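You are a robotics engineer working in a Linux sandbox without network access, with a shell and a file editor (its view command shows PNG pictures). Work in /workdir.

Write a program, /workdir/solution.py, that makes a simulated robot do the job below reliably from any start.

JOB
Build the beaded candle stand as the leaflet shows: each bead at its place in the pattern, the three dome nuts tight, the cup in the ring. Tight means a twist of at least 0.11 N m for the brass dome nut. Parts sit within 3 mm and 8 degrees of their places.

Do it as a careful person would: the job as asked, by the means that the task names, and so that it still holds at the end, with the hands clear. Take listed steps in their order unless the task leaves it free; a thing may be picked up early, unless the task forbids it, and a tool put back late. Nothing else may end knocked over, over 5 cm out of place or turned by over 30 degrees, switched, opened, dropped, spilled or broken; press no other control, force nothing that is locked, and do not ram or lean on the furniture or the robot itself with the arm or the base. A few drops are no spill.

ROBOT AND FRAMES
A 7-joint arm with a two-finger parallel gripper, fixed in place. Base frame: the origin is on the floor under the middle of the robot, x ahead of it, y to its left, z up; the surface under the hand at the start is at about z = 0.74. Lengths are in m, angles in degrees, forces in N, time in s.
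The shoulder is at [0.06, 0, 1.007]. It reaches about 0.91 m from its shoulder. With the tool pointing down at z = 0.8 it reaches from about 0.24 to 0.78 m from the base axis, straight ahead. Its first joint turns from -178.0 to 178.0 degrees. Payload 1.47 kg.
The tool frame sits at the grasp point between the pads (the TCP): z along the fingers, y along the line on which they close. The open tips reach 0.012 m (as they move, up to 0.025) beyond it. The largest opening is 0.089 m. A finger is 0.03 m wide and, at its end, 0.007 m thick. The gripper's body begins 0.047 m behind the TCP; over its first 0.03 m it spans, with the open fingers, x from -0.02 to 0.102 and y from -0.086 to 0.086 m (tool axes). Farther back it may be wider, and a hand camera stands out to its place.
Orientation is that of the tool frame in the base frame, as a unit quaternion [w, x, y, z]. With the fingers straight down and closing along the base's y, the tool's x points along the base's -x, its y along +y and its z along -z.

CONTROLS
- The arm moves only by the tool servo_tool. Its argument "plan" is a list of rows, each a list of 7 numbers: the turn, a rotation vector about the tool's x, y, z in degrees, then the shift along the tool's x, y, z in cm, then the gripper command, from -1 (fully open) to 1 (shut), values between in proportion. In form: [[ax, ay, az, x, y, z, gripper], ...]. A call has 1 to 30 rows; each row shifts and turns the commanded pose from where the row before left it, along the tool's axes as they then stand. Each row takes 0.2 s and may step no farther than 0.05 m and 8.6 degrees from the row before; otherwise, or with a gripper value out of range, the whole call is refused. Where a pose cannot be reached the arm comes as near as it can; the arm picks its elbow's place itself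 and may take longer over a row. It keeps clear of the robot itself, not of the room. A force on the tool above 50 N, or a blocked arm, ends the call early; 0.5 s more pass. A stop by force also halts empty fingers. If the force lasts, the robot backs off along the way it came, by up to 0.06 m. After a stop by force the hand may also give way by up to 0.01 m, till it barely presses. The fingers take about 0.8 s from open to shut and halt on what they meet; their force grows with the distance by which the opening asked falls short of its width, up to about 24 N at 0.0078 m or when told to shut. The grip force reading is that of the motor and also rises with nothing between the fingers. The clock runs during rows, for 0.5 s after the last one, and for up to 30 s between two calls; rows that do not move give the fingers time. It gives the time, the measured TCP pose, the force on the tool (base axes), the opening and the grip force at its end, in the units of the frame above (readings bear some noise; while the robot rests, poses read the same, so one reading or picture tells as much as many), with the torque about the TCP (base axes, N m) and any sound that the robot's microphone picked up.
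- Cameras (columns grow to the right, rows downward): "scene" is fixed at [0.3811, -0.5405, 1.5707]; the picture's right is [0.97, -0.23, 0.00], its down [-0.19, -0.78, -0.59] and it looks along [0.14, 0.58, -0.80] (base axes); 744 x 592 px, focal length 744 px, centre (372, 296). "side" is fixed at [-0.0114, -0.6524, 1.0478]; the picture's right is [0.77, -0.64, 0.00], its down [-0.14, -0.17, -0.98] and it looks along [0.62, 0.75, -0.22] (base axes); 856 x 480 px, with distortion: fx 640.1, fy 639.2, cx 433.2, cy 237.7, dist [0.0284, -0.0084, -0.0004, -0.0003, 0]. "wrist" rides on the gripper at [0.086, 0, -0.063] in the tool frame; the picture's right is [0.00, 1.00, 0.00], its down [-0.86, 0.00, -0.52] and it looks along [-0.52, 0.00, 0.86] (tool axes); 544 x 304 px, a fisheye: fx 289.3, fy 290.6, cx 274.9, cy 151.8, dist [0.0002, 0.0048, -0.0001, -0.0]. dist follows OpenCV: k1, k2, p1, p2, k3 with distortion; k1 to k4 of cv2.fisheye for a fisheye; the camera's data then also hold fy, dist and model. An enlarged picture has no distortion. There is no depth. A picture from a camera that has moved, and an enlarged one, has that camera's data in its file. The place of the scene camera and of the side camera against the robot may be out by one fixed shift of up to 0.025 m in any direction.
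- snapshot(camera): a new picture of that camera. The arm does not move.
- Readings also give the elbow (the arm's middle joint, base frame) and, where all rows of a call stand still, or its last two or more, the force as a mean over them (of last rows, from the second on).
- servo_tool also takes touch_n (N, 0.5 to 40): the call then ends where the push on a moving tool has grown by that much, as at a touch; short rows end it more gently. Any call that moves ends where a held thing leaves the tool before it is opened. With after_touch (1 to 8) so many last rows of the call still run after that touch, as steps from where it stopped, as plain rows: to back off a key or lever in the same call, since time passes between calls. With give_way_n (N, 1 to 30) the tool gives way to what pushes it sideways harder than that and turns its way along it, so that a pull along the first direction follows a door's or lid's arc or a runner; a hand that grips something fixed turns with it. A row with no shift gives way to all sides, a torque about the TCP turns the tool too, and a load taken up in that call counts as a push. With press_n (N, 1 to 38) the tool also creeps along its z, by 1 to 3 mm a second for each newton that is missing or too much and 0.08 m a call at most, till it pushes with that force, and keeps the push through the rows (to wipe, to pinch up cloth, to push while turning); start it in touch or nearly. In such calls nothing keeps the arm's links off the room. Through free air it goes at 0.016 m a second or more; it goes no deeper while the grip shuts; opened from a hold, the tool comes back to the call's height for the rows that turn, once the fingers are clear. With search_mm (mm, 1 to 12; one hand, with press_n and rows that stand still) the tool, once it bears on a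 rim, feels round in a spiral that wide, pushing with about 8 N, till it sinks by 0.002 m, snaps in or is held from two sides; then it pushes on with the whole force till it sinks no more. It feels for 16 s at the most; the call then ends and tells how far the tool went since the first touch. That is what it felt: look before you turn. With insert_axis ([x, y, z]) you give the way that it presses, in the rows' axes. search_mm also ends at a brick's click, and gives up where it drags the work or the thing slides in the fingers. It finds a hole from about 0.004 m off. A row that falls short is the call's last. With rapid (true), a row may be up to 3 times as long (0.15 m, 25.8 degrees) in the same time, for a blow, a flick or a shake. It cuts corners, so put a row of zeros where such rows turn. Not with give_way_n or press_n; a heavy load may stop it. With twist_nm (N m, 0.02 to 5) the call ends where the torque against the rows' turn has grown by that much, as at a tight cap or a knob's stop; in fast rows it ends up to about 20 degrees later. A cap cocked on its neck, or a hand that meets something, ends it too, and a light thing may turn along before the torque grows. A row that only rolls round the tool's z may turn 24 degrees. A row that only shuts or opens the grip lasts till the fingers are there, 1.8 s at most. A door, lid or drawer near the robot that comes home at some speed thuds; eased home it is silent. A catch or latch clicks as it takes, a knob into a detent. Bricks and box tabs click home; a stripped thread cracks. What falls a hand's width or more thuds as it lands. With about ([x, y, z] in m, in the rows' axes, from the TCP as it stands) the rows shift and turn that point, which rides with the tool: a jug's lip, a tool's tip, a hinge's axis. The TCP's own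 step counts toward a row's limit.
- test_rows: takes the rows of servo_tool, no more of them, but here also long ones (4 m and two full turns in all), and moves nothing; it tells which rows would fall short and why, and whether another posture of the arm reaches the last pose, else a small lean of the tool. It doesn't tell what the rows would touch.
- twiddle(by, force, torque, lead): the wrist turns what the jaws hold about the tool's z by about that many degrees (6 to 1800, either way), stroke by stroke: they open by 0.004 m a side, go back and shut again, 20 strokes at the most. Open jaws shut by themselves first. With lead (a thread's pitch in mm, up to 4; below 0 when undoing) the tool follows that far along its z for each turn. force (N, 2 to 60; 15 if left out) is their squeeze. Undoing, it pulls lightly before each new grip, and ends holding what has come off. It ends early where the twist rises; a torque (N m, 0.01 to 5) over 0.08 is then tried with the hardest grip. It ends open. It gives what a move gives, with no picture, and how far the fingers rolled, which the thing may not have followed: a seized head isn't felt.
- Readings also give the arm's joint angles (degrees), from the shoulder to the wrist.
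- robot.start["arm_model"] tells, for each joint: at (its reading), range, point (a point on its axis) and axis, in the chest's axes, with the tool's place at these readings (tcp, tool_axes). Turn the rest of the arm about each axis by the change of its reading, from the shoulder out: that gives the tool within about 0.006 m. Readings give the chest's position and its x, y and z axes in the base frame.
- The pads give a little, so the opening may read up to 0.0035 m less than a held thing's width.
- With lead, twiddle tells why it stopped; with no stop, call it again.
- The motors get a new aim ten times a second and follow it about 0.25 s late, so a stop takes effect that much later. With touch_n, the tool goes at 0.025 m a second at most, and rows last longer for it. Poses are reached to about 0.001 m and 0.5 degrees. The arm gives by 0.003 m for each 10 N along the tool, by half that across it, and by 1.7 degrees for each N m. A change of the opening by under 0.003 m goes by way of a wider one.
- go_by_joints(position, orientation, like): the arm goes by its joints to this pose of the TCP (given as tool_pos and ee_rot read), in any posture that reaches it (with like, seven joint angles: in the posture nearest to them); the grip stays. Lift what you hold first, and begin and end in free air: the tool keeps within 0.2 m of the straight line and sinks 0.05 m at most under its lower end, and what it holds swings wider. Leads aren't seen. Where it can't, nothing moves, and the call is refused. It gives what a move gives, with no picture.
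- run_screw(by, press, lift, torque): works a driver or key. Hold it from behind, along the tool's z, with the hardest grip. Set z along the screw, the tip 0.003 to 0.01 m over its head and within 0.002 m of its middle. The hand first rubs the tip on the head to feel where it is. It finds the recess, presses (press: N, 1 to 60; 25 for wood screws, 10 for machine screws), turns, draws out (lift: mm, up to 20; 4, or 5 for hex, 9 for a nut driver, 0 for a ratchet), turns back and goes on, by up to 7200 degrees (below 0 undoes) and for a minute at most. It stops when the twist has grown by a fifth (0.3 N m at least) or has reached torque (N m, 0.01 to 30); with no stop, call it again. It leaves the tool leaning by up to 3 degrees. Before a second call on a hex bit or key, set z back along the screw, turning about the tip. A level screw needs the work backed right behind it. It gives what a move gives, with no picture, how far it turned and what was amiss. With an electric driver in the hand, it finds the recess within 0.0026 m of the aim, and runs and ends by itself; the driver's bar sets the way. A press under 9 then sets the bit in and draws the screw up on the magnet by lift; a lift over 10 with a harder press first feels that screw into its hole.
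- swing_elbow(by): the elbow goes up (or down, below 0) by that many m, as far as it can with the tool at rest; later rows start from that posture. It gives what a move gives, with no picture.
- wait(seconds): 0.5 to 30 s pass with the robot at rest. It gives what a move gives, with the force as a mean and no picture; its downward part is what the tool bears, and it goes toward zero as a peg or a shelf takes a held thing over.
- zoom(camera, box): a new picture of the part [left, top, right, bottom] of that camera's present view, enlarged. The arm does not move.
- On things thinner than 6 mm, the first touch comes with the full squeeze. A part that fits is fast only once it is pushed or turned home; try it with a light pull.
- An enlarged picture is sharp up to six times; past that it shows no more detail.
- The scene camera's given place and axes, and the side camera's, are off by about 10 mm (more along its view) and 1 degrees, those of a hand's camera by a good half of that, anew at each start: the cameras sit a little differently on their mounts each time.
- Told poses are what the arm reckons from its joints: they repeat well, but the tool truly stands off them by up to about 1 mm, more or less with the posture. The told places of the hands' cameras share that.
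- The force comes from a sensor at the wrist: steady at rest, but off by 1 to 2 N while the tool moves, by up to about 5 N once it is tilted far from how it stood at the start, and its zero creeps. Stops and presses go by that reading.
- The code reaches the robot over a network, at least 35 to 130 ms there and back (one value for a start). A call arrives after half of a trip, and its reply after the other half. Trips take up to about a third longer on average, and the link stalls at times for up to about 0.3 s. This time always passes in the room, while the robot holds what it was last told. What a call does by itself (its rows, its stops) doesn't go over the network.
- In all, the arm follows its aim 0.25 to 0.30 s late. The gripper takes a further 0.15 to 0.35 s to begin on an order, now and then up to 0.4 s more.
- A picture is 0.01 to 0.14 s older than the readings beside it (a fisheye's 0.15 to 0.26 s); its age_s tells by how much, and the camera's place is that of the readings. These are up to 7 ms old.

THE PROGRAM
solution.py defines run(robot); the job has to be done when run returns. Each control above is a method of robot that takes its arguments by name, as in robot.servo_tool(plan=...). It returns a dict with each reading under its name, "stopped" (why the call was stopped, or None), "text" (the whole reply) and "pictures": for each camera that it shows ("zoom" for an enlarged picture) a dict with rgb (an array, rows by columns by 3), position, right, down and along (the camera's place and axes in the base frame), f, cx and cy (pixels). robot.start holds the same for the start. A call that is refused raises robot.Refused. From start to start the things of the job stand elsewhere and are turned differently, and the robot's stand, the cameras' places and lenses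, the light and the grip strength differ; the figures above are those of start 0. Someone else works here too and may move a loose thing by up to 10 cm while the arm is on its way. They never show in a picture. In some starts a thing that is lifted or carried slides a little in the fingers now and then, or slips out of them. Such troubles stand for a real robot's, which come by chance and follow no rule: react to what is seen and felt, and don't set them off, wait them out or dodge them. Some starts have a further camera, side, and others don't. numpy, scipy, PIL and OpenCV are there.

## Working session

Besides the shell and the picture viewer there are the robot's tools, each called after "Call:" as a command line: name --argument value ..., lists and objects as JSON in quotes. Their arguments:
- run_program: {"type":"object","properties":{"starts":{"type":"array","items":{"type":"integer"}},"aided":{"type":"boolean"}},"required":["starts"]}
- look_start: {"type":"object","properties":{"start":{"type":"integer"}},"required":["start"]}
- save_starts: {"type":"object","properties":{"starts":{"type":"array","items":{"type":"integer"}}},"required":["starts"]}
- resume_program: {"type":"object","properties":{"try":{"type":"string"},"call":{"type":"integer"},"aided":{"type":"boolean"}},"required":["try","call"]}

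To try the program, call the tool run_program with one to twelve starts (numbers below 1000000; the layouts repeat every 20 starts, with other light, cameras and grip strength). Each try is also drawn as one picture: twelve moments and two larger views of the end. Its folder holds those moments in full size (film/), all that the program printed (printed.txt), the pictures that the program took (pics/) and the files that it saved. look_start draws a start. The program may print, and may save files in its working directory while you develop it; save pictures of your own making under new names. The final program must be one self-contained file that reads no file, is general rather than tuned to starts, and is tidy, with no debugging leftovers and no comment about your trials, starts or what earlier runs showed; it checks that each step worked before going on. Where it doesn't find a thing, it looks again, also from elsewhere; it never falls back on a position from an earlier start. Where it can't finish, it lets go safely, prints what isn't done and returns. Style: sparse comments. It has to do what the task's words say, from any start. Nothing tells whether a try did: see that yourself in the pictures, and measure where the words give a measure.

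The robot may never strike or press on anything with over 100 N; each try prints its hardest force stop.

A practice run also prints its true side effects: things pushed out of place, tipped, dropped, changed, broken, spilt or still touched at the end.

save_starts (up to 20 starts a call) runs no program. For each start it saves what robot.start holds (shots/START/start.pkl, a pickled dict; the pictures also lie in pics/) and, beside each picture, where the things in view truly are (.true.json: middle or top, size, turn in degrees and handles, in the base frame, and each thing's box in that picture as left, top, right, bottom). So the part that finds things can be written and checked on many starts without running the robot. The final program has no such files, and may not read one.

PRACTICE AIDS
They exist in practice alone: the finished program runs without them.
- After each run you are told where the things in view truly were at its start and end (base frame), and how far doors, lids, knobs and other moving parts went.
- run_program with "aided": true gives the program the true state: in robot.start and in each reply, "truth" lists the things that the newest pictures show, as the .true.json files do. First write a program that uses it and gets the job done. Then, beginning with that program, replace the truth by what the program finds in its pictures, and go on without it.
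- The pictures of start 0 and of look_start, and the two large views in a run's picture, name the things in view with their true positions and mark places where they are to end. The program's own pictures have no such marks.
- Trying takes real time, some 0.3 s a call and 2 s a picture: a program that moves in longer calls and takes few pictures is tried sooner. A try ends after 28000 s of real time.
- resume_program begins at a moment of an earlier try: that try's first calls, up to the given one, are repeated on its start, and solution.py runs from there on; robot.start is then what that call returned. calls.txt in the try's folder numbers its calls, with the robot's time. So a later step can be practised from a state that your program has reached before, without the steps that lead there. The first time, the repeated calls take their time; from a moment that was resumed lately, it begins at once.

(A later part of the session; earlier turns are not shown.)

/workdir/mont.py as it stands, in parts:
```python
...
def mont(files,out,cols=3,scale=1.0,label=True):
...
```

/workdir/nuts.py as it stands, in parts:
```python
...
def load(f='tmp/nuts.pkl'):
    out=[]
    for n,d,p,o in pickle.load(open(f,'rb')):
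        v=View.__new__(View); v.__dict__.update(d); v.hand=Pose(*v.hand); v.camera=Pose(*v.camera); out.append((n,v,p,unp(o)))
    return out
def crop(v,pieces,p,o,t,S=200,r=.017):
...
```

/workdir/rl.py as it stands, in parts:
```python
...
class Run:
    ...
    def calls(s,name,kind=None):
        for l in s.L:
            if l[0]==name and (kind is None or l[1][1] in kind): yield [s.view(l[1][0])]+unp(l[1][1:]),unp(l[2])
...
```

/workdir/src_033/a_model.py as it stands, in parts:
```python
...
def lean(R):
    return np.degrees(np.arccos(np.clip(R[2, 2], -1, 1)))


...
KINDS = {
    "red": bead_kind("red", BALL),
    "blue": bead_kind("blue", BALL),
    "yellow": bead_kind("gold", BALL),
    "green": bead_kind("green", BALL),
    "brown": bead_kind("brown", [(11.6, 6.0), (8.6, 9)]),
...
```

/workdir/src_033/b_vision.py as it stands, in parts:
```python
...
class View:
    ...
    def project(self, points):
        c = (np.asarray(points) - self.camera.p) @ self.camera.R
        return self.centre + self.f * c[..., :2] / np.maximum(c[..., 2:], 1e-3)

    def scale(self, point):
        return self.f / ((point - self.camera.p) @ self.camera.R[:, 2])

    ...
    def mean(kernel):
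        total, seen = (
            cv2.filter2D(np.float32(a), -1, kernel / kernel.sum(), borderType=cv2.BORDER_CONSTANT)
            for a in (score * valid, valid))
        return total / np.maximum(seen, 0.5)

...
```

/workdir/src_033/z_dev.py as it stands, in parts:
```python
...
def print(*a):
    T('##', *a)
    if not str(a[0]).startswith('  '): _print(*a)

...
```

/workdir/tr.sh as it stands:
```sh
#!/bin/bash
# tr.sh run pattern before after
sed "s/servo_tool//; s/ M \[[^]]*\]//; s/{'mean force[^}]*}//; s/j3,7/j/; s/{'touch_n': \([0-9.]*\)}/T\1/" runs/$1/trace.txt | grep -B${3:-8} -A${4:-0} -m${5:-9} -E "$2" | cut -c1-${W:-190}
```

View /workdir/runs/033_start63/film.png

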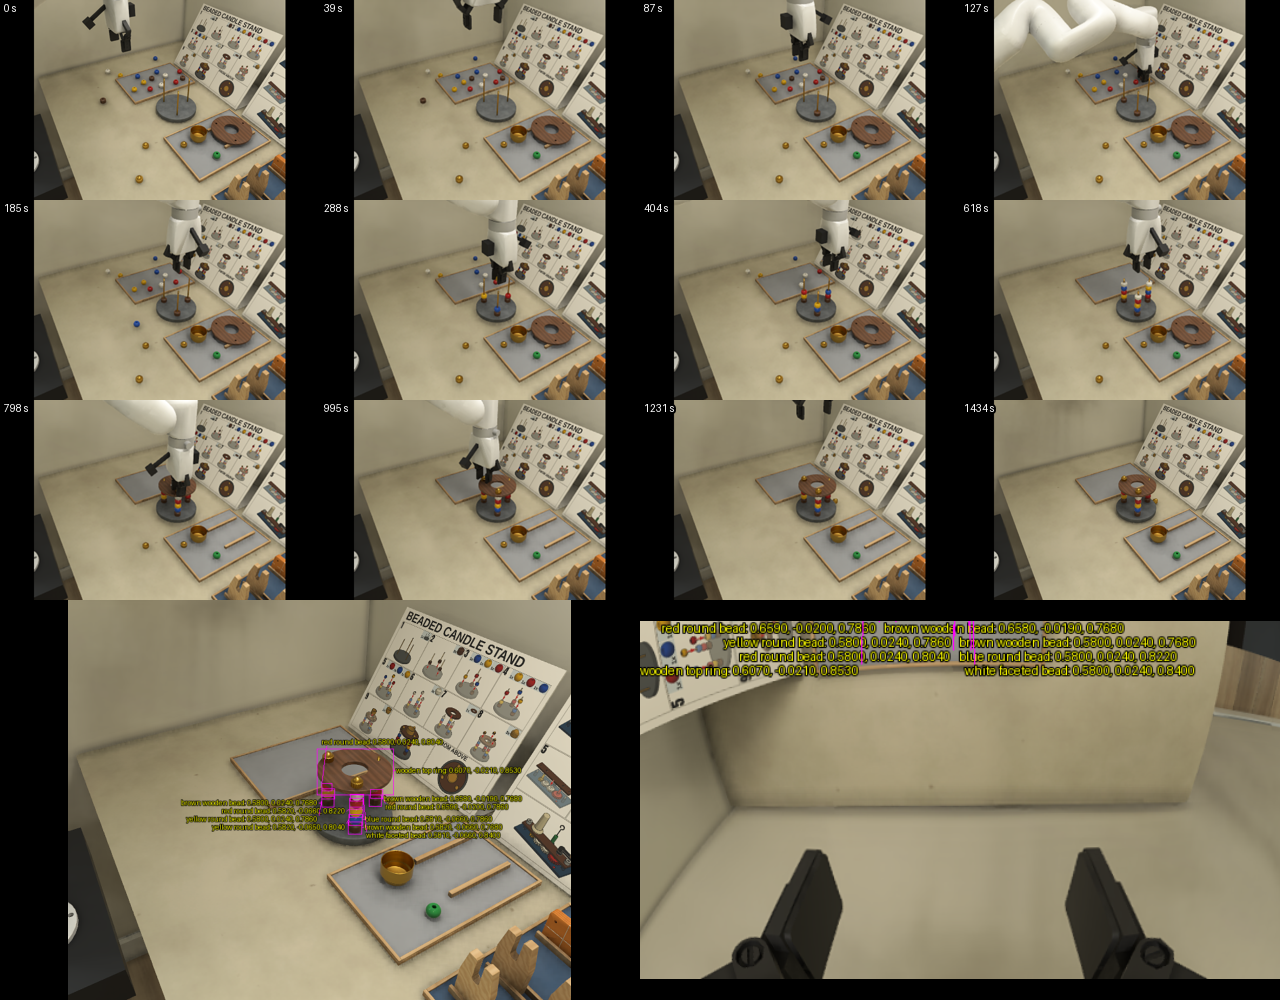

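```bash
cd /workdir && ls runs/033_start63/pics | grep -E "^(483|520|525|539|547|555|559)" ; cat mont.py; python3 mont.py tmp/m.png 3 0.8 $(for n in 483 520 525 539 547 555; do ls runs/033_start63/pics/${n}_*.png; done)
```

```text
483_zoom.json
483_zoom.png
555_zoom.json
555_zoom.png
559_zoom.json
559_zoom.png
import sys,cv2,numpy as np
def mont(files,out,cols=3,scale=1.0,label=True):
    ims=[cv2.imread(f) if isinstance(f,str) else f for f in files]
    ims=[cv2.resize(i,None,fx=scale,fy=scale,interpolation=cv2.INTER_AREA if scale<1 else cv2.INTER_CUBIC) for i in ims]
    h=max(i.shape[0] for i in ims);w=max(i.shape[1] for i in ims)
    rows=(len(ims)+cols-1)//cols
    M=np.zeros((rows*h,cols*w,3),np.uint8)
    for k,i in enumerate(ims):
        y,x=(k//cols)*h,(k%cols)*w
        M[y:y+i.shape[0],x:x+i.shape[1]]=i
        if label and isinstance(files[k],str): cv2.putText(M,files[k].split('/')[-1][:-4],(x+4,y+14),0,0.45,(0,0,255),1)
    cv2.imwrite(out,M)
if __name__=='__main__':
    mont(sys.argv[4:],sys.argv[1],int(sys.argv[2]),float(sys.argv[3]))ls: cannot access 'runs/033_start63/pics/520_*.png': No such file or directory
ls: cannot access 'runs/033_start63/pics/525_*.png': No such file or directory
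ls: cannot access 'runs/033_start63/pics/539_*.png': No such file or directory
ls: cannot access 'runs/033_start63/pics/547_*.png': No such file or directory
```

View /workdir/tmp/m.png

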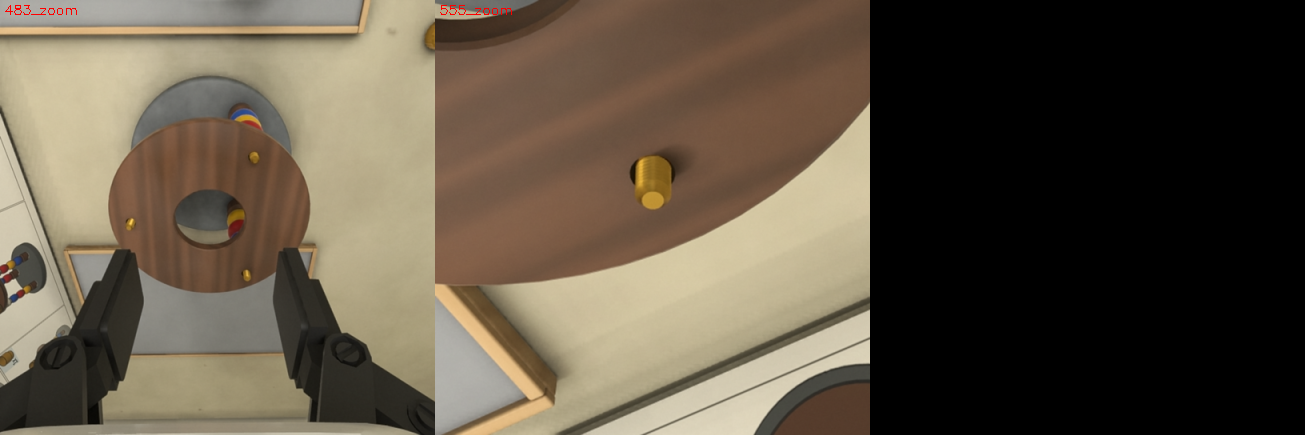

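```bash
cd /workdir && cat rl.py; cat nuts.py; ls runs/033_start63/pics | wc -l; ls -la tmp/*.pkl
```

```text
# run-log helper
from off import *
def unp(x):
    if isinstance(x,tuple) and x[0]=='Pose': return Pose(x[1],x[2])
    return [unp(y) for y in x] if isinstance(x,list) else x
class Run:
    def __init__(s,name):
        s.d=glob.glob(f'/workdir/runs/{name}*')[0] if not glob.glob(f'/workdir/runs/{name}') else f'/workdir/runs/{name}'; s.L=pickle.load(open(s.d+'/log.pkl','rb'))
        F=sorted(glob.glob(s.d+'/pics/*_zoom.png'),key=lambda f:int(f.split('/')[-1].split('_')[0]))
        V=[l for l in s.L if l[0]=='view']; F=F[-len(V):]
        if len(F)!=len(V): print('pic count mismatch',len(F),len(V))
        s.f={l[1][0][1]:f for l,f in zip(V,F)}; s.v={l[1][0][1]:l[1][0] for l in V}; s.truth={l[1][0][1]:l[2] for l in V}
    def view(s,x):
        if isinstance(x,int): x=s.v[x]
        f=s.f[x[1]]; j=json.load(open(f[:-3]+'json')); j['rgb']=cv2.imread(f)[:,:,::-1]
        v=View(j,unp(x[2]),unp(x[3]),x[4]); v.n=x[1]; return v
    def calls(s,name,kind=None):
        for l in s.L:
            if l[0]==name and (kind is None or l[1][1] in kind): yield [s.view(l[1][0])]+unp(l[1][1:]),unp(l[2])
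def label(im,t):
    cv2.putText(im,str(t),(5,30),0,1,(0,0,0),5); cv2.putText(im,str(t),(5,30),0,1,(255,255,255),2); return im
from rl import *
def load(f='tmp/nuts.pkl'):
    out=[]
    for n,d,p,o in pickle.load(open(f,'rb')):
        v=View.__new__(View); v.__dict__.update(d); v.hand=Pose(*v.hand); v.camera=Pose(*v.camera); out.append((n,v,p,unp(o)))
    return out
def crop(v,pieces,p,o,t,S=200,r=.017):
    u=v.project(p if o is None else o.p); h=r*v.scale(p)
    M=np.array([[1,0,h-u[0]],[0,1,h-u[1]]])*S/2/h
    im=cv2.warpAffine(draw(v,[],None),M,(S,S))
    if o is not None:
        for i,P,n in outlines(v,pieces,o):
            for q in v.project(o(P))[::2]: q=M@np.r_[q,1]; cv2.circle(im,(int(round(q[0])),int(round(q[1]))),1,(255,0,255),-1)
    cv2.putText(im,t,(3,14),0,.45,(0,0,0),1); return im
606
-rw-r--r-- 1 agent agent 589627547 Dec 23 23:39 tmp/cups.pkl
-rw-r--r-- 1 agent agent 243826130 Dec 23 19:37 tmp/nuts.pkl
-rw-r--r-- 1 agent agent 184683510 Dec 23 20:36 tmp/nuts2.pkl
```

```bash
cd /workdir && cat off.py; python3 - <<'E'
from rl import *
from mont import mont
r=Run('033_start63')
mont([r.f[n] for n in (483,520,525,539,547,553)],'tmp/m.png',3,0.8)
E
```

```text
import pickle,json,time,glob,mont
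for f in sorted(glob.glob('/workdir/src/[a-e]_*.py')): exec(compile(open(f).read(),f,'exec'))
np.set_printoptions(suppress=True,linewidth=170,legacy='1.25')
M0=Rotation.from_matrix(np.array([[0,1,0],[-0.855,0,-0.5186],[-0.5186,0,0.855]]).T).as_matrix()
TOLD=Pose(np.array([0.0863,0,-0.064]),M0)
FIX10=Pose(TOLD.p+M0@[-0.00166,-0.00252,0.00926]+[0,0,0.001],M0@rotation([-0.01646,0.00039,-0.00299]))
def mk(p,r,mount=TOLD,gain=np.ones(3)):
    R=Rotation.from_matrix(np.array([p['right'],p['down'],p['along']]).T).as_matrix()
    return View(p,Pose(np.array(r['tool_pos']),R@M0.T),mount,gain)
def truth(s):
    T={}
    for c in ['scene','side','wrist']:
        for t in json.load(open(f'shots/{s%20}/pics/000_{c}.true.json'))['things']: T[(t['name'],tuple(t['centre']))]=t
    return [({'wooden':'ring'}.get(t['name'].split()[0],t['name'].split()[0]),np.array(t['centre'])) for t in T.values()]
def draw(v,pieces,pose,im=None,keep=None):
    im=v.rgb.clip(0,255).astype(np.uint8)[:,:,::-1].copy() if im is None else im
    if pose is not None:
        for i,P,n in outlines(v,pieces,pose,keep):
            for u in v.project(pose(P)): cv2.circle(im,(int(round(u[0])),int(round(u[1]))),1,(255,0,255),-1)
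    return im
```

View /workdir/tmp/m.png

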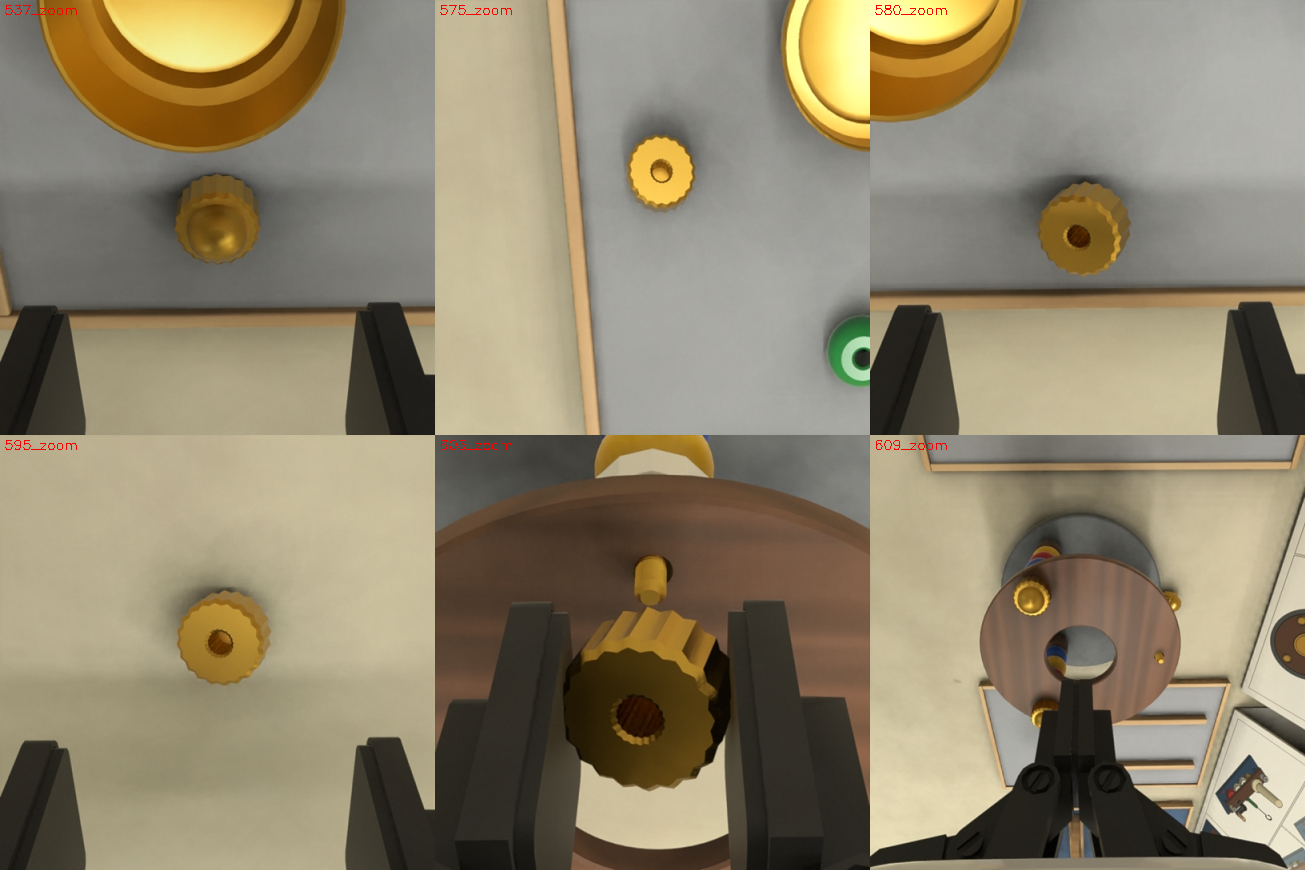

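```bash
cd /workdir && grep -n "nut" runs/033_start63/trace.txt | tail -22 | cut -c1-200; python3 - <<'E'
from rl import *
from mont import mont
r=Run('033_start63')
ks=[k for k in sorted(r.f) if k>563 and json.load(open(r.f[k][:-3]+'json'))['f']<500]
print(ks)
mont([r.f[n] for n in ks[:16]],'tmp/m.png',4,0.62)
E
```

```text
584:   find_part (pic539, nut, [ 0.3997 -0.2203  0.749 ]) -> [ 0.4015 -0.221   0.7493] lean 0.0 to -7 yaw -6.5 [0.39 0.  ]
593:   find_held (pic547, nut, [0.0001 0.     0.0178] lean 179.8 to 178 yaw 6.3) -> [-0.0005 -0.0002  0.0172] lean 179.8 to 178 yaw 6.3 [0.48 0.  ]
597:## dome nut on the back rod: the nut did not get tight (the grip shut on nothing)
602:   find_fitted (pic555, nut, [ 0.6586 -0.0202  0.8685] lean 0.0 to -59 yaw 0.8) -> None [0. 0.]
606:   find_fitted (pic559, nut, [ 0.6587 -0.0204  0.8685] lean 0.0 to -63 yaw 0.7) -> None [0. 0.]
608:   find_fitted (pic561, nut, [ 0.6587 -0.0204  0.8685] lean 0.0 to -63 yaw 0.7) -> None [0. 0.]
610:   find_fitted (pic563, nut, [ 0.6587 -0.0204  0.8685] lean 0.0 to -63 yaw 0.7) -> None [0. 0.]
645:   find_part (pic602, nut, [ 0.6926 -0.0251  0.749 ]) -> [ 0.6933 -0.0237  0.749 ] lean 0.1 to -93 yaw 7.8 [0.47 0.32]
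667:## dome nut on the back rod: no nut part is in sight that the hand can get at
671:   find_fitted (pic629, nut, [ 0.6585 -0.0202  0.8685] lean 0.0 to -65 yaw 0.7) -> None [0. 0.]
675:   find_fitted (pic633, nut, [ 0.6588 -0.0203  0.8685] lean 0.0 to -70 yaw 0.6) -> None [0. 0.]
677:   find_fitted (pic635, nut, [ 0.6588 -0.0203  0.8685] lean 0.0 to -70 yaw 0.6) -> None [0. 0.]
679:   find_fitted (pic637, nut, [ 0.6588 -0.0203  0.8685] lean 0.0 to -70 yaw 0.6) -> None [0. 0.]
712:   find_part (pic676, nut, [ 0.6926 -0.0251  0.749 ]) -> [ 0.6934 -0.0236  0.7489] lean 0.2 to -152 yaw -3.6 [0.46 0.32]
733:## dome nut on the back rod: no nut part is in sight that the hand can get at
739:   find_fitted (pic704, nut, [ 0.659  -0.0191  0.8685] lean 0.0 to -72 yaw 0.2) -> None [0. 0.]
743:   find_fitted (pic708, nut, [ 0.659  -0.0194  0.8685] lean 0.0 to -72 yaw 0.1) -> None [0. 0.]
745:   find_fitted (pic710, nut, [ 0.659  -0.0194  0.8685] lean 0.0 to -72 yaw 0.1) -> None [0. 0.]
747:   find_fitted (pic712, nut, [ 0.659  -0.0194  0.8685] lean 0.0 to -72 yaw 0.1) -> None [0. 0.]
781:   find_part (pic751, nut, [ 0.6935 -0.026   0.749 ]) -> [ 0.6941 -0.0269  0.749 ] lean 0.3 to 35 yaw 7.4 [0.57 0.26]
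804:## dome nut on the back rod: no nut part is in sight that the hand can get at
807:## Not done: dome nut on the back rod; cup
[565, 569, 572, 578, 582, 587, 590, 592, 596, 599, 601, 606, 610, 613, 617, 624, 627, 631, 639, 644, 647, 652, 656, 661, 664, 666, 670, 673, 675, 680, 684, 687, 690, 697, 702, 706, 714, 719, 723, 727, 730, 735, 738, 740, 745, 748, 750, 755, 761, 764, 768, 772]
```

View /workdir/tmp/m.png

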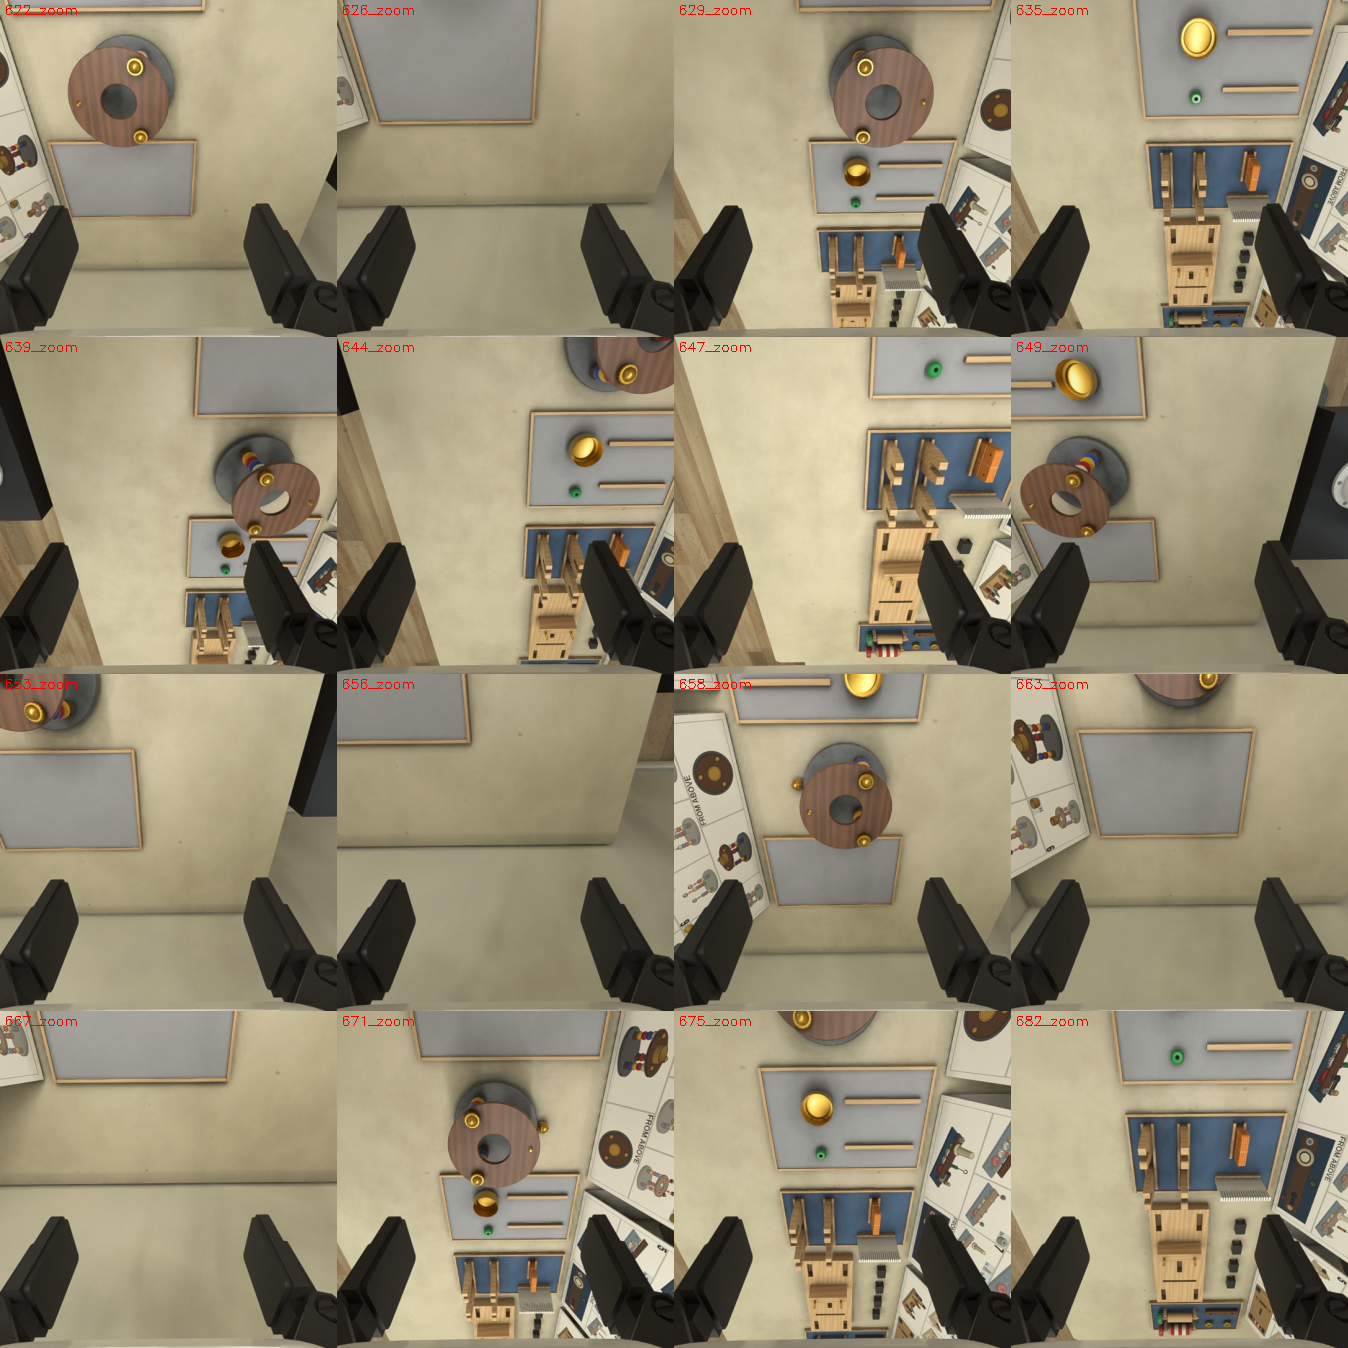

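```bash
cd /workdir && W=170 ./tr.sh 033_start60 "== step 18" 0 40 1
```

```text
== step 18 dome nut on the front right rod call 445
446  3  t 626.6 [0.6574, -0.0007, 0.9499] phi 89.8 tilt -0.2 F [-0.4, 0.6, 0.3] gap 0.0573 0.0 j -1.7 -90.6  
   find_stand  -> [ 0.6573 -0.0201  0.74  ] lean 0.0 to -158 yaw -0.2 [0.48 0.   0.   0.   0.85]
448  10  t 629.4 [0.3941, -0.2615, 0.9297] phi 90.0 tilt -0.3 F [-0.1, 0.5, 0.5] gap 0.0499 0.1 j -18.4 -126.4  
449  5  t 631.0 [0.3934, -0.2617, 0.8223] phi 89.8 tilt -0.2 F [-0.1, 0.8, 0.5] gap 0.0499 0.0 j -18.8 -130.5  
   find_part (pic450, nut, [ 0.3941 -0.2613  0.749 ]) -> [ 0.3951 -0.2623  0.7488] lean 0.3 to -52 yaw -11.4 [0.55 0.15]
451  2  t 632.4 [0.395, -0.2616, 0.8227] phi 89.8 tilt 0.2 F [-0.3, 0.6, 0.2] gap 0.0299 0.1 j -18.7 -129.5  
452  3 T4.0 t 635.4 [0.3949, -0.2618, 0.7665] phi 89.8 tilt 0.2 F [-0.1, 0.5, 0.3] gap 0.0299 0.2 j -19.5 -134.7  
453  1  t 636.6 [0.3948, -0.2619, 0.7666] phi 89.9 tilt -0.2 F [-0.3, 0.6, 0.4] gap 0.0207 27.1 j -19.2 -135.6  
454  3  t 637.8 [0.3951, -0.2623, 0.8222] phi 89.9 tilt -0.2 F [-0.1, 0.4, -0.1] gap 0.0207 27.3 j -21.4 -130.8  
455  5  t 639.5 [0.3954, -0.262, 0.9307] phi 90.4 tilt 0.2 F [-0.2, 0.3, -0.2] gap 0.0207 27.0 j -21.1 -125.8  
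456  21  t 644.3 [0.6317, -0.0642, 0.9302] phi -60.0 tilt 0.1 F [-0.4, 0.4, -0.1] gap 0.0207 27.2 j -12.2 50.3  
457  3  t 645.5 [0.6314, -0.0649, 0.9071] phi -60.4 tilt 0.1 F [-0.1, 0.4, -0.1] gap 0.0207 26.8 j -12.1 50.3  
   find_tip (pic458, [ 0.6311 -0.065   0.865 ], 0.00799999999999998) -> [ 0.6315 -0.0646  0.865 ] [0.7]
   find_held (pic458, nut, [-0.0002  0.      0.0167] lean 179.5 to -171 yaw 101.3) -> [ 0.0006 -0.0005  0.0175] lean 179.5 to -171 yaw 101.3 [0.63 0.  ]
459  5  t 647.2 [0.6301, -0.0643, 0.8951] phi -60.4 tilt 0.1 F [0.0, 0.5, 0.0] gap 0.0207 26.5 j -11.9 50.2  
460  11 T4.0 t 649.1 [0.6307, -0.0646, 0.8903] phi -60.4 tilt 0.1 F [-0.3, 0.6, 0.7] gap 0.0207 26.6 j -11.9 50.1 stopped in row 7: the force on the tool changed by as mu
461  5 T6.0 t 650.9 [0.6307, -0.0646, 0.8903] phi -60.4 tilt 0.1 F [0.1, 0.4, 0.8] gap 0.0207 26.9 j -11.9 50.1 stopped in row 5: the force on the tool changed by as much
462  4  t 652.2 [0.6305, -0.0628, 0.8932] phi -59.9 tilt -0.4 F [-0.4, 0.4, 0.4] gap 0.0207 27.0 j -11.9 50.1  
463  8 T4.0 t 654.1 [0.6301, -0.0637, 0.8904] phi -59.9 tilt -0.5 F [-0.5, 0.3, 0.3] gap 0.0207 27.5 j -11.9 50.0 stopped in row 6: the force on the tool changed by as mu
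464  5 T6.0 t 655.8 [0.6301, -0.0638, 0.8903] phi -59.9 tilt -0.4 F [-0.4, 0.3, 0.7] gap 0.0207 27.1 j -11.9 49.9 stopped in row 5: the force on the tool changed by as mu
465  5  t 657.4 [0.6306, -0.0644, 0.8919] phi -60.4 tilt 0.3 F [-3.1, 1.5, -0.6] gap 0.0207 26.7 j -11.9 50.1  
466  8 T4.0 t 658.9 [0.6307, -0.0649, 0.8904] phi -60.4 tilt 0.1 F [-1.4, 0.8, 0.1] gap 0.0207 27.1 j -11.9 50.1 stopped in row 5: the force on the tool changed by as muc
467  5 T6.0 t 660.2 [0.6307, -0.0649, 0.8903] phi -60.4 tilt 0.1 F [-1.0, 0.9, 0.0] gap 0.0207 27.4 j -11.9 50.1 stopped in row 4: the force on the tool changed by as muc
468  4  t 661.6 [0.6306, -0.065, 0.8926] phi -59.7 tilt -0.0 F [-0.2, 0.7, -0.1] gap 0.0207 26.7 j -11.8 49.4  
469  8 T4.0 t 663.4 [0.6304, -0.065, 0.8903] phi -59.7 tilt -0.0 F [-0.3, 0.6, 0.5] gap 0.0207 27.0 j -11.8 49.4 stopped in row 7: the force on the tool changed by as muc
470  5 T6.0 t 665.0 [0.6305, -0.0648, 0.8903] phi -59.8 tilt -0.1 F [-0.3, 0.3, 0.8] gap 0.0207 26.8 j -11.9 49.7 stopped in row 5: the force on the tool changed by as mu
471  4  t 666.3 [0.6308, -0.0648, 0.8917] phi -60.4 tilt -0.0 F [-3.0, 0.5, 0.1] gap 0.0207 26.6 j -12.0 50.3  
472  8 T4.0 t 668.2 [0.6308, -0.0649, 0.8904] phi -60.3 tilt -0.2 F [-0.5, 0.2, 0.3] gap 0.0207 26.4 j -11.9 50.2 stopped in row 7: the force on the tool changed by as mu
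473  5 T6.0 t 669.2 [0.6308, -0.0649, 0.8904] phi -60.3 tilt -0.1 F [-0.6, 0.3, 0.3] gap 0.0207 27.0 j -11.9 50.2 stopped in row 2: the force on the tool changed by as mu
474  4  t 670.6 [0.6308, -0.0653, 0.8924] phi -60.3 tilt 0.1 F [0.0, 0.3, 0.1] gap 0.0207 27.1 j -11.8 49.8  
475  8 T4.0 t 672.5 [0.6308, -0.0654, 0.8903] phi -60.3 tilt 0.2 F [-0.4, 0.6, 1.1] gap 0.0207 26.6 j -11.8 49.8 stopped in row 7: the force on the tool changed by as muc
476  5 T6.0 t 674.1 [0.6311, -0.0654, 0.8903] phi -60.3 tilt 0.3 F [-0.5, 0.6, 0.8] gap 0.0207 26.6 j -11.9 50.0 stopped in row 5: the force on the tool changed by as muc
477  4  t 675.7 [0.6306, -0.0648, 0.8919] phi -60.4 tilt 0.1 F [-0.3, 0.5, 0.0] gap 0.0207 27.0 j -11.9 50.0  
478  8 T4.0 t 677.1 [0.6305, -0.0643, 0.8904] phi -60.3 tilt -0.0 F [-0.8, -0.2, 0.3] gap 0.0207 26.6 j -11.8 50.1 stopped in row 4: the force on the tool changed by as m
479  5 T6.0 t 678.8 [0.6305, -0.0644, 0.8901] phi -60.3 tilt -0.0 F [-1.0, 0.1, 0.6] gap 0.0207 26.5 j -11.8 50.1 stopped in row 5: the force on the tool changed by as mu
480  5  t 680.4 [0.6307, -0.0625, 0.8928] phi -60.3 tilt -0.2 F [0.1, 0.4, -0.1] gap 0.0207 27.1 j -11.9 50.7  
481  8 T4.0 t 681.8 [0.631, -0.0621, 0.8921] phi -60.3 tilt -0.2 F [-0.3, 0.4, 0.6] gap 0.0207 27.1 j -11.9 50.7 stopped in row 5: the force on the tool changed by as muc
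482  7 T6.0 t 683.6 [0.631, -0.0621, 0.8921] phi -60.3 tilt 0.1 F [-0.7, 0.5, 1.2] gap 0.0207 26.8 j -11.8 50.3 stopped in row 6: the force on the tool changed by as much
483  6  t 685.4 [0.6313, -0.0665, 0.8925] phi -60.3 tilt 0.1 F [-0.2, 0.4, 0.1] gap 0.0207 27.3 j -11.9 49.9  
484  8 T4.0 t 686.9 [0.6312, -0.0664, 0.8921] phi -60.3 tilt 0.1 F [-0.4, 0.6, 0.9] gap 0.0207 26.7 j -11.9 49.9 stopped in row 5: the force on the tool changed by as muc
```

```bash
cd /workdir && cat > t60.py <<'E'
import re,glob,numpy as np
rows=[]
for d in sorted(glob.glob('runs/018*')+glob.glob('runs/022*')+glob.glob('runs/033*')):
    L=open(d+'/trace.txt').read().split('\n')
    for i,l in enumerate(L):
        if 'find_held' in l and ', nut,' in l and '-> [' in l:
            prior=[float(x) for x in re.search(r'nut, \[([^\]]*)\]',l).group(1).split()]
            held=[float(x) for x in re.search(r'-> \[([^\]]*)\]',l).group(1).split()]
            zs=[];gap=None
            for m in L[i+1:i+60]:
                if 'twiddle' in m or '##' in m or 'find_' in m: break
                if 'touch_n' in m: zs.append(float(re.search(r't [\d.]+ \[([^\]]*)\]',m).group(1).split(',')[2])); gap=re.search(r'gap ([\d.]+)',m).group(1)
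            tw=[]
            for m in L[i+1:i+70]:
                if '== step' in m or '##' in m: break
                if 'twiddle' in m and not m.startswith(' '): tw.append(float(re.search(r't [\d.]+ \[([^\]]*)\]',m).group(1).split(',')[2]))
            if zs:
                az=.865+.009+held[2]
                rows.append((round((az-zs[0])*1e3,1),round((az-min(zs))*1e3,1),round((.874+prior[2]-min(zs))*1e3,1),d[5:],len(zs),gap,round((min(zs)-tw[-1])*1e3,1) if tw else None))
print(len(rows))
for r in sorted(rows)[:14]+sorted(rows)[-5:]: print(r)
a=np.array([r[:3] for r in rows]); print(a.mean(0),a.std(0))
print(sorted(float(r[5]) for r in rows))
print(sorted(r[6] for r in rows if r[6]))
E
python3 t60.py; W=150 ./tr.sh 033_start60 "did not go in" 8 32 1; cat runs/018*/printed.txt runs/022*/printed.txt runs/033*/printed.txt | grep -v "is built" | sed 's/ on the [a-z ]*rod//; s/in row [0-9]*//' | cut -c1-100| sort | uniq -c
```

```text
109
(0.4, 2.7, 2.8, '018_start28', 3, '0.0207', 6.2)
(0.7, 2.9, 2.8, '018_start35', 3, '0.0207', 3.8)
(0.8, 2.9, 3.0, '018_start39', 3, '0.0208', 3.8)
(1.0, 3.1, 3.2, '018_start40', 3, '0.0206', 4.2)
(1.2, 1.6, 0.8, '033_start60', 24, '0.0207', None)
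(1.6, 1.8, 1.3, '033_start60', 3, '0.0207', 3.1)
(1.7, 1.9, 1.4, '018_start37', 15, '0.0208', 6.6)
(1.8, 1.8, 2.1, '022_start46', 1, '0.0208', 4.2)
(1.8, 1.8, 2.3, '033_start60', 1, '0.0207', 2.2)
(2.0, 2.0, 2.2, '018_start33', 1, '0.0208', 3.5)
(2.0, 2.0, 2.2, '022_start47', 1, '0.0208', 4.1)
(2.0, 2.0, 2.2, '033_start57', 1, '0.0208', 4.3)
(2.0, 2.0, 2.4, '033_start55', 1, '0.0208', 2.6)
(2.1, 2.1, 2.2, '022_start43', 1, '0.0208', 4.3)
(3.0, 3.0, 2.9, '018_start36', 1, '0.0207', 2.9)
(3.0, 3.0, 3.0, '018_start35', 1, '0.0207', 1.9)
(3.0, 3.0, 3.5, '033_start62', 1, '0.0208', 4.1)
(3.1, 3.1, 2.9, '022_start47', 1, '0.0204', 3.8)
(3.4, 3.4, 3.1, '018_start40', 1, '0.0206', 4.0)
[2.36330275 2.45045872 2.5706422 ] [0.44405565 0.2985051  0.33627827]
[0.0203, 0.0203, 0.0203, 0.0203, 0.0204, 0.0204, 0.0204, 0.0204, 0.0204, 0.0204, 0.0204, 0.0204, 0.0205, 0.0205, 0.0205, 0.0205, 0.0205, 0.0206, 0.0206, 0.0207, 0.0207, 0.0207, 0.0207, 0.0207, 0.0207, 0.0207, 0.0207, 0.0207, 0.0207, 0.0207, 0.0207, 0.0207, 0.0207, 0.0207, 0.0207, 0.0207, 0.0207, 0.0207, 0.0207, 0.0207, 0.0207, 0.0207, 0.0207, 0.0207, 0.0207, 0.0207, 0.0207, 0.0208, 0.0208, 0.0208, 0.0208, 0.0208, 0.0208, 0.0208, 0.0208, 0.0208, 0.0208, 0.0208, 0.0208, 0.0208, 0.0208, 0.0208, 0.0208, 0.0208, 0.0208, 0.0208, 0.0208, 0.0208, 0.0208, 0.0208, 0.0208, 0.0208, 0.0208, 0.0208, 0.0208, 0.0208, 0.0208, 0.0208, 0.0208, 0.0208, 0.0208, 0.0208, 0.0208, 0.0208, 0.0208, 0.0208, 0.0208, 0.0208, 0.0208, 0.0208, 0.0208, 0.0208, 0.0208, 0.0208, 0.0208, 0.0208, 0.0208, 0.0208, 0.0208, 0.0208, 0.0209, 0.0209, 0.0209, 0.0209, 0.0209, 0.0209, 0.0209, 0.0209, 0.0209]
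[-0.4, 0.9, 1.5, 1.5, 1.9, 2.0, 2.2, 2.3, 2.4, 2.5, 2.5, 2.5, 2.5, 2.6, 2.6, 2.6, 2.6, 2.7, 2.7, 2.9, 2.9, 2.9, 3.0, 3.1, 3.1, 3.1, 3.1, 3.1, 3.1, 3.2, 3.2, 3.3, 3.4, 3.5, 3.5, 3.5, 3.5, 3.6, 3.6, 3.6, 3.6, 3.6, 3.8, 3.8, 3.8, 3.8, 3.8, 3.8, 3.9, 3.9, 3.9, 4.0, 4.0, 4.0, 4.0, 4.1, 4.1, 4.1, 4.1, 4.1, 4.1, 4.2, 4.2, 4.2, 4.3, 4.3, 4.3, 4.4, 4.4, 4.4, 4.4, 4.5, 4.6, 4.6, 4.6, 4.7, 4.8, 4.8, 4.8, 4.9, 4.9, 4.9, 5.0, 5.0, 5.0, 5.0, 5.1, 5.2, 5.2, 5.3, 5.4, 5.4, 5.4, 5.4, 5.7, 5.8, 5.8, 5.9, 5.9, 5.9, 5.9, 6.1, 6.2, 6.2, 6.2, 6.3, 6.4, 6.6]
488  5 T6.0 t 694.2 [0.6291, -0.0648, 0.89] phi -59.9 tilt -0.2 F [0.1, 0.4, 0.7] gap 0.0207 26.7 j -11.8 49.7 stopped in row 5: the force on the tool
489  6  t 696.0 [0.6317, -0.0637, 0.8922] phi -60.4 tilt -0.2 F [-0.2, 0.2, 0.0] gap 0.0207 26.4 j -11.9 50.4  
490  8 T4.0 t 697.5 [0.6318, -0.0639, 0.8919] phi -60.4 tilt -0.2 F [-0.1, 0.4, 1.0] gap 0.0207 27.2 j -11.9 50.4 stopped in row 5: the force on the t
491  7 T6.0 t 699.3 [0.632, -0.064, 0.8919] phi -60.4 tilt -0.2 F [-0.3, 0.4, 1.2] gap 0.0207 26.9 j -11.9 50.4 stopped in row 6: the force on the too
492  5  t 700.9 [0.6297, -0.0657, 0.8929] phi -60.4 tilt -0.2 F [0.1, 0.2, 0.3] gap 0.0207 26.9 j -12.0 50.2  
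493  8 T4.0 t 702.8 [0.6296, -0.0659, 0.8899] phi -60.4 tilt -0.2 F [-0.2, 0.6, 1.0] gap 0.0207 27.2 j -11.9 50.2 stopped in row 7: the force on the t
494  5 T6.0 t 704.6 [0.6296, -0.0659, 0.8899] phi -60.4 tilt -0.2 F [-0.4, 0.4, 1.1] gap 0.0207 27.0 j -11.9 50.2 stopped in row 5: the force on the t
495  6  t 706.5 [0.6323, -0.0634, 0.8922] phi -59.9 tilt 0.3 F [0.0, 0.1, -0.2] gap 0.0207 26.9 j -11.7 49.7  
## dome nut on the front right rod: the nut part did not go in
496  2 T6.0 t 708.7 [0.6318, -0.0632, 0.93] phi -59.9 tilt 0.3 F [-0.2, 0.2, 0.2] gap 0.0207 26.8 j -12.0 50.1  
497  8  t 711.2 [0.4595, -0.1009, 0.9306] phi -59.9 tilt 0.4 F [-0.2, 0.3, 0.0] gap 0.0207 26.6 j -15.2 47.7  
498  8  t 713.3 [0.4592, -0.0998, 0.7917] phi -59.9 tilt 0.3 F [-0.1, 0.2, 0.1] gap 0.0207 26.7 j -14.8 42.6  
499  9 T4.0 t 716.1 [0.4595, -0.1001, 0.7683] phi -59.7 tilt 0.2 F [0.0, 0.2, 0.6] gap 0.0207 26.9 j -13.9 41.0 stopped in row 9: the force on the too
500  1  t 717.2 [0.4595, -0.1001, 0.7683] phi -59.7 tilt 0.2 F [-0.1, 0.2, 0.4] gap 0.0304 0.2 j -13.9 41.0  
501  4  t 718.6 [0.4594, -0.1002, 0.7987] phi -59.7 tilt 0.2 F [-0.1, 0.4, 0.6] gap 0.0304 0.0 j -15.0 43.1  
502  4  t 720.0 [0.4588, -0.0998, 0.9294] phi -59.9 tilt 0.3 F [-0.5, 0.4, 0.3] gap 0.0304 0.1 j -14.7 47.8  
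503  8  t 722.2 [0.6576, -0.0397, 0.9496] phi -90.1 tilt -0.3 F [-0.2, 0.5, 0.5] gap 0.0308 0.0 j -11.5 83.1  
   find_stand  -> [ 0.6583 -0.0225  0.74  ] lean 0.0 to -168 yaw -0.6 [0.5  0.   0.   0.   0.81]
505  4  t 723.8 [0.6317, -0.0868, 0.9302] phi -90.0 tilt -0.3 F [0.0, 0.5, 0.5] gap 0.0308 0.1 j -13.0 78.0  
   find_fitted (pic506, nut, [ 0.6319 -0.0673  0.8685] lean 0.0 to -168 yaw -0.6) -> None [0.07 0.  ]
507  4  t 725.3 [0.6579, -0.0428, 0.9501] phi -90.0 tilt -0.0 F [-0.1, 0.3, 0.3] gap 0.0304 0.0 j -11.6 82.6  
   find_stand  -> [ 0.6575 -0.0228  0.74  ] lean 0.0 to -160 yaw -0.6 [0.55 0.   0.   0.   0.83]
509  11  t 728.3 [0.6138, -0.0779, 0.9296] phi -150.1 tilt 0.1 F [-0.1, 0.6, 0.6] gap 0.0304 0.1 j -21.9 136.3  
   find_fitted (pic510, nut, [ 0.631  -0.0675  0.8685] lean 0.0 to -160 yaw -0.6) -> None [0.02 0.  ]
511  19  t 732.7 [0.6488, -0.0779, 0.9301] phi -29.9 tilt 0.1 F [-0.1, 0.4, 0.4] gap 0.0304 0.0 j -4.3 21.1  
   find_fitted (pic512, nut, [ 0.631  -0.0675  0.8685] lean 0.0 to -160 yaw -0.6) -> None [0. 0.]
513  11  t 735.6 [0.6483, -0.0575, 0.93] phi 30.1 tilt 0.2 F [0.1, 0.5, 0.3] gap 0.0304 0.0 j 5.1 -33.9  
   find_fitted (pic514, nut, [ 0.631  -0.0675  0.8685] lean 0.0 to -160 yaw -0.6) -> None [0. 0.]
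515  5  t 737.4 [0.4596, -0.1, 0.9301] phi 30.0 tilt -0.0 F [-0.1, 0.6, 0.7] gap 0.0497 0.0 j 1.3 -44.3  
516  5  t 739.0 [0.4602, -0.1004, 0.8242] phi 30.0 tilt 0.1 F [-0.1, 0.5, 0.5] gap 0.0497 0.0 j 1.0 -44.0  
   find_part (pic517, nut, [ 0.4593 -0.1009  0.749 ]) -> [ 0.4598 -0.1022  0.7494] lean 0.1 to 110 yaw 9.3 [0.51 0.07]
518  2  t 740.4 [0.4604, -0.1019, 0.8219] phi 30.0 tilt 0.1 F [-0.2, 0.4, 0.3] gap 0.0297 0.1 j 0.9 -44.2  
519  3 T4.0 t 743.4 [0.4594, -0.1018, 0.767] phi 30.0 tilt 0.1 F [-0.1, 0.4, 0.5] gap 0.0297 0.0 j 0.8 -44.1  
520  1  t 744.8 [0.4604, -0.1023, 0.7671] phi 30.0 tilt 0.1 F [-0.1, 0.4, 0.7] gap 0.0207 27.1 j 0.8 -44.2  
521  3  t 746.0 [0.4597, -0.1023, 0.8221] phi 30.0 tilt -0.0 F [-0.2, 0.2, -0.2] gap 0.0207 27.3 j 0.8 -44.4  
522  5  t 747.6 [0.4583, -0.1024, 0.9303] phi 30.0 tilt 0.0 F [-0.1, 0.3, 0.0] gap 0.0207 27.2 j 0.4 -44.5  
523  13  t 750.7 [0.6309, -0.0677, 0.93] phi -60.4 tilt -0.1 F [0.0, 0.2, 0.3] gap 0.0207 26.8 j -0.3 53.7  
524  3  t 751.9 [0.6313, -0.0675, 0.9087] phi -60.8 tilt -0.1 F [-0.2, 0.5, 0.2] gap 0.0207 27.2 j -0.4 54.1  
   find_tip (pic525, [ 0.631  -0.0675  0.865 ], 0.00799999999999998) -> [ 0.6313 -0.0671  0.865 ] [0.85]
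   find_held (pic525, nut, [-0.0001  0.      0.0172] lean 179.8 to -110 yaw 20.7) -> [-0.0006 -0.0004  0.0167] lean 179.8 to -110 yaw 20.7 [0.81 0.  ]
526  5  t 753.6 [0.6314, -0.0675, 0.8943] phi -60.8 tilt -0.1 F [-0.1, 0.5, 0.0] gap 0.0207 27.0 j -0.5 54.1  
      1 Not done: dome nut; cup
      2 blue bead: the arm did not get there (stopped : the held thing left the tool; the commanded pose is 
      1 blue bead: the part has shifted in the fingers
      1 brown bead: the arm did not get there (stopped : the held thing left the tool; the commanded pose is
      1 cup: the arm did not get there (stopped : the held thing left the tool; the commanded pose is now th
      3 dome nut: no nut part is in sight that the hand can get at
      1 dome nut: the arm did not get there (stopped : the force on the tool passed its limit at 50 N (the r
      5 dome nut: the arm did not get there (stopped : the held thing left the tool; the commanded pose is n
      1 dome nut: the nut did not get tight (the grip shut on nothing)
      1 dome nut: the nut part did not go in
      2 red bead: the arm did not get there (stopped : the held thing left the tool; the commanded pose is n
      4 red bead: the part has shifted in the fingers
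      2 white bead: the arm did not get there (stopped : the held thing left the tool; the commanded pose is
      1 yellow bead: the arm did not get there (stopped : the held thing left the tool; the commanded pose i
      1 yellow bead: the part has shifted in the fingers
```

```bash
cd /workdir && cat > t61.py <<'E'
# gather compact crops of all nut views
from rl import *
out=[]
for d in sorted(glob.glob('runs/018*')+glob.glob('runs/02[0-9]*')+glob.glob('runs/03[3-9]*')):
    try: r=Run(d[5:])
    except Exception as e: continue
    try:
        for (v,kind,near),o in r.calls('find_part',('nut',)):
            if o is None: continue
            u=v.project(o.p); h=int(0.04*v.scale(o.p)); lo=np.clip(u.astype(int)-h,0,None); hi=np.minimum(u.astype(int)+h,v.size)
            dd=dict(f=v.f,centre=v.centre-lo,size=hi-lo,hand=tuple(v.hand),camera=tuple(v.camera),rgb=v.rgb[lo[1]:hi[1],lo[0]:hi[0]].copy())
            out.append((f'{d[5:]}:{v.n}',dd,near,('Pose',o.p,o.R)))
    except Exception as e: print(d,e)
pickle.dump(out,open('tmp/nuts.pkl','wb')); print(len(out))
print([(n,round(lean(o[2]))) for n,_,_,o in out if lean(o[2])>20])
E
rm tmp/nuts2.pkl; time python3 t61.py
```

```text
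runs/018_start22 too many values to unpack (expected 3)
runs/018_start26 too many values to unpack (expected 3)
runs/018_start28 too many values to unpack (expected 3)
runs/018_start30 too many values to unpack (expected 3)
runs/018_start32 too many values to unpack (expected 3)
runs/018_start33 too many values to unpack (expected 3)
runs/018_start34 too many values to unpack (expected 3)
runs/018_start35 too many values to unpack (expected 3)
runs/018_start36 too many values to unpack (expected 3)
runs/018_start37 too many values to unpack (expected 3)
runs/018_start39 too many values to unpack (expected 3)
runs/018_start40 too many values to unpack (expected 3)
runs/020_start36 too many values to unpack (expected 3)
runs/021_start34 too many values to unpack (expected 3)
360
[]
real	0m6.261s
user	0m4.978s
sys	0m1.102s
```

```bash
cd /workdir && sed -i 's/for (v,kind,near),o in/for (v,kind,near,*_),o in/; s/if o is None: continue/if o is None and not d[5:8] in ("020","021"): continue\n            o=o or Pose(near,np.eye(3))/' t61.py && python3 t61.py && cat > t62.py <<'E'
from nuts import *
D=load()
sel=[x for x in D if x[0][:3] in('020','021') or x[0].startswith('033_start63')]
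ims=[crop(v,KINDS['nut'].pieces,p,None,n[2:3]+n[9:],150) for n,v,p,o in sel]
print(len(sel))
mont.mont(ims[:63],'tmp/m.png',9)
E
python3 t62.py
```

```text
519
[('018_start26:566', 168), ('018_start28:418', 172), ('018_start28:434', 134), ('018_start30:404', 139), ('018_start33:40', 156), ('018_start33:115', 157), ('018_start33:461', 157), ('018_start34:454', 75), ('018_start34:468', 134), ('018_start34:484', 155), ('018_start40:425', 169), ('018_start40:439', 143), ('020_start36:428', 170), ('021_start34:455', 134), ('021_start34:459', 135), ('021_start34:463', 130), ('021_start34:467', 130), ('021_start34:471', 130), ('021_start34:475', 133), ('021_start34:479', 134), ('021_start34:483', 131), ('021_start34:487', 129), ('021_start34:491', 135), ('021_start34:495', 136), ('021_start34:500', 129), ('021_start34:502', 134), ('021_start34:504', 136), ('021_start34:506', 131), ('021_start34:508', 135), ('021_start34:510', 135)]
38
```

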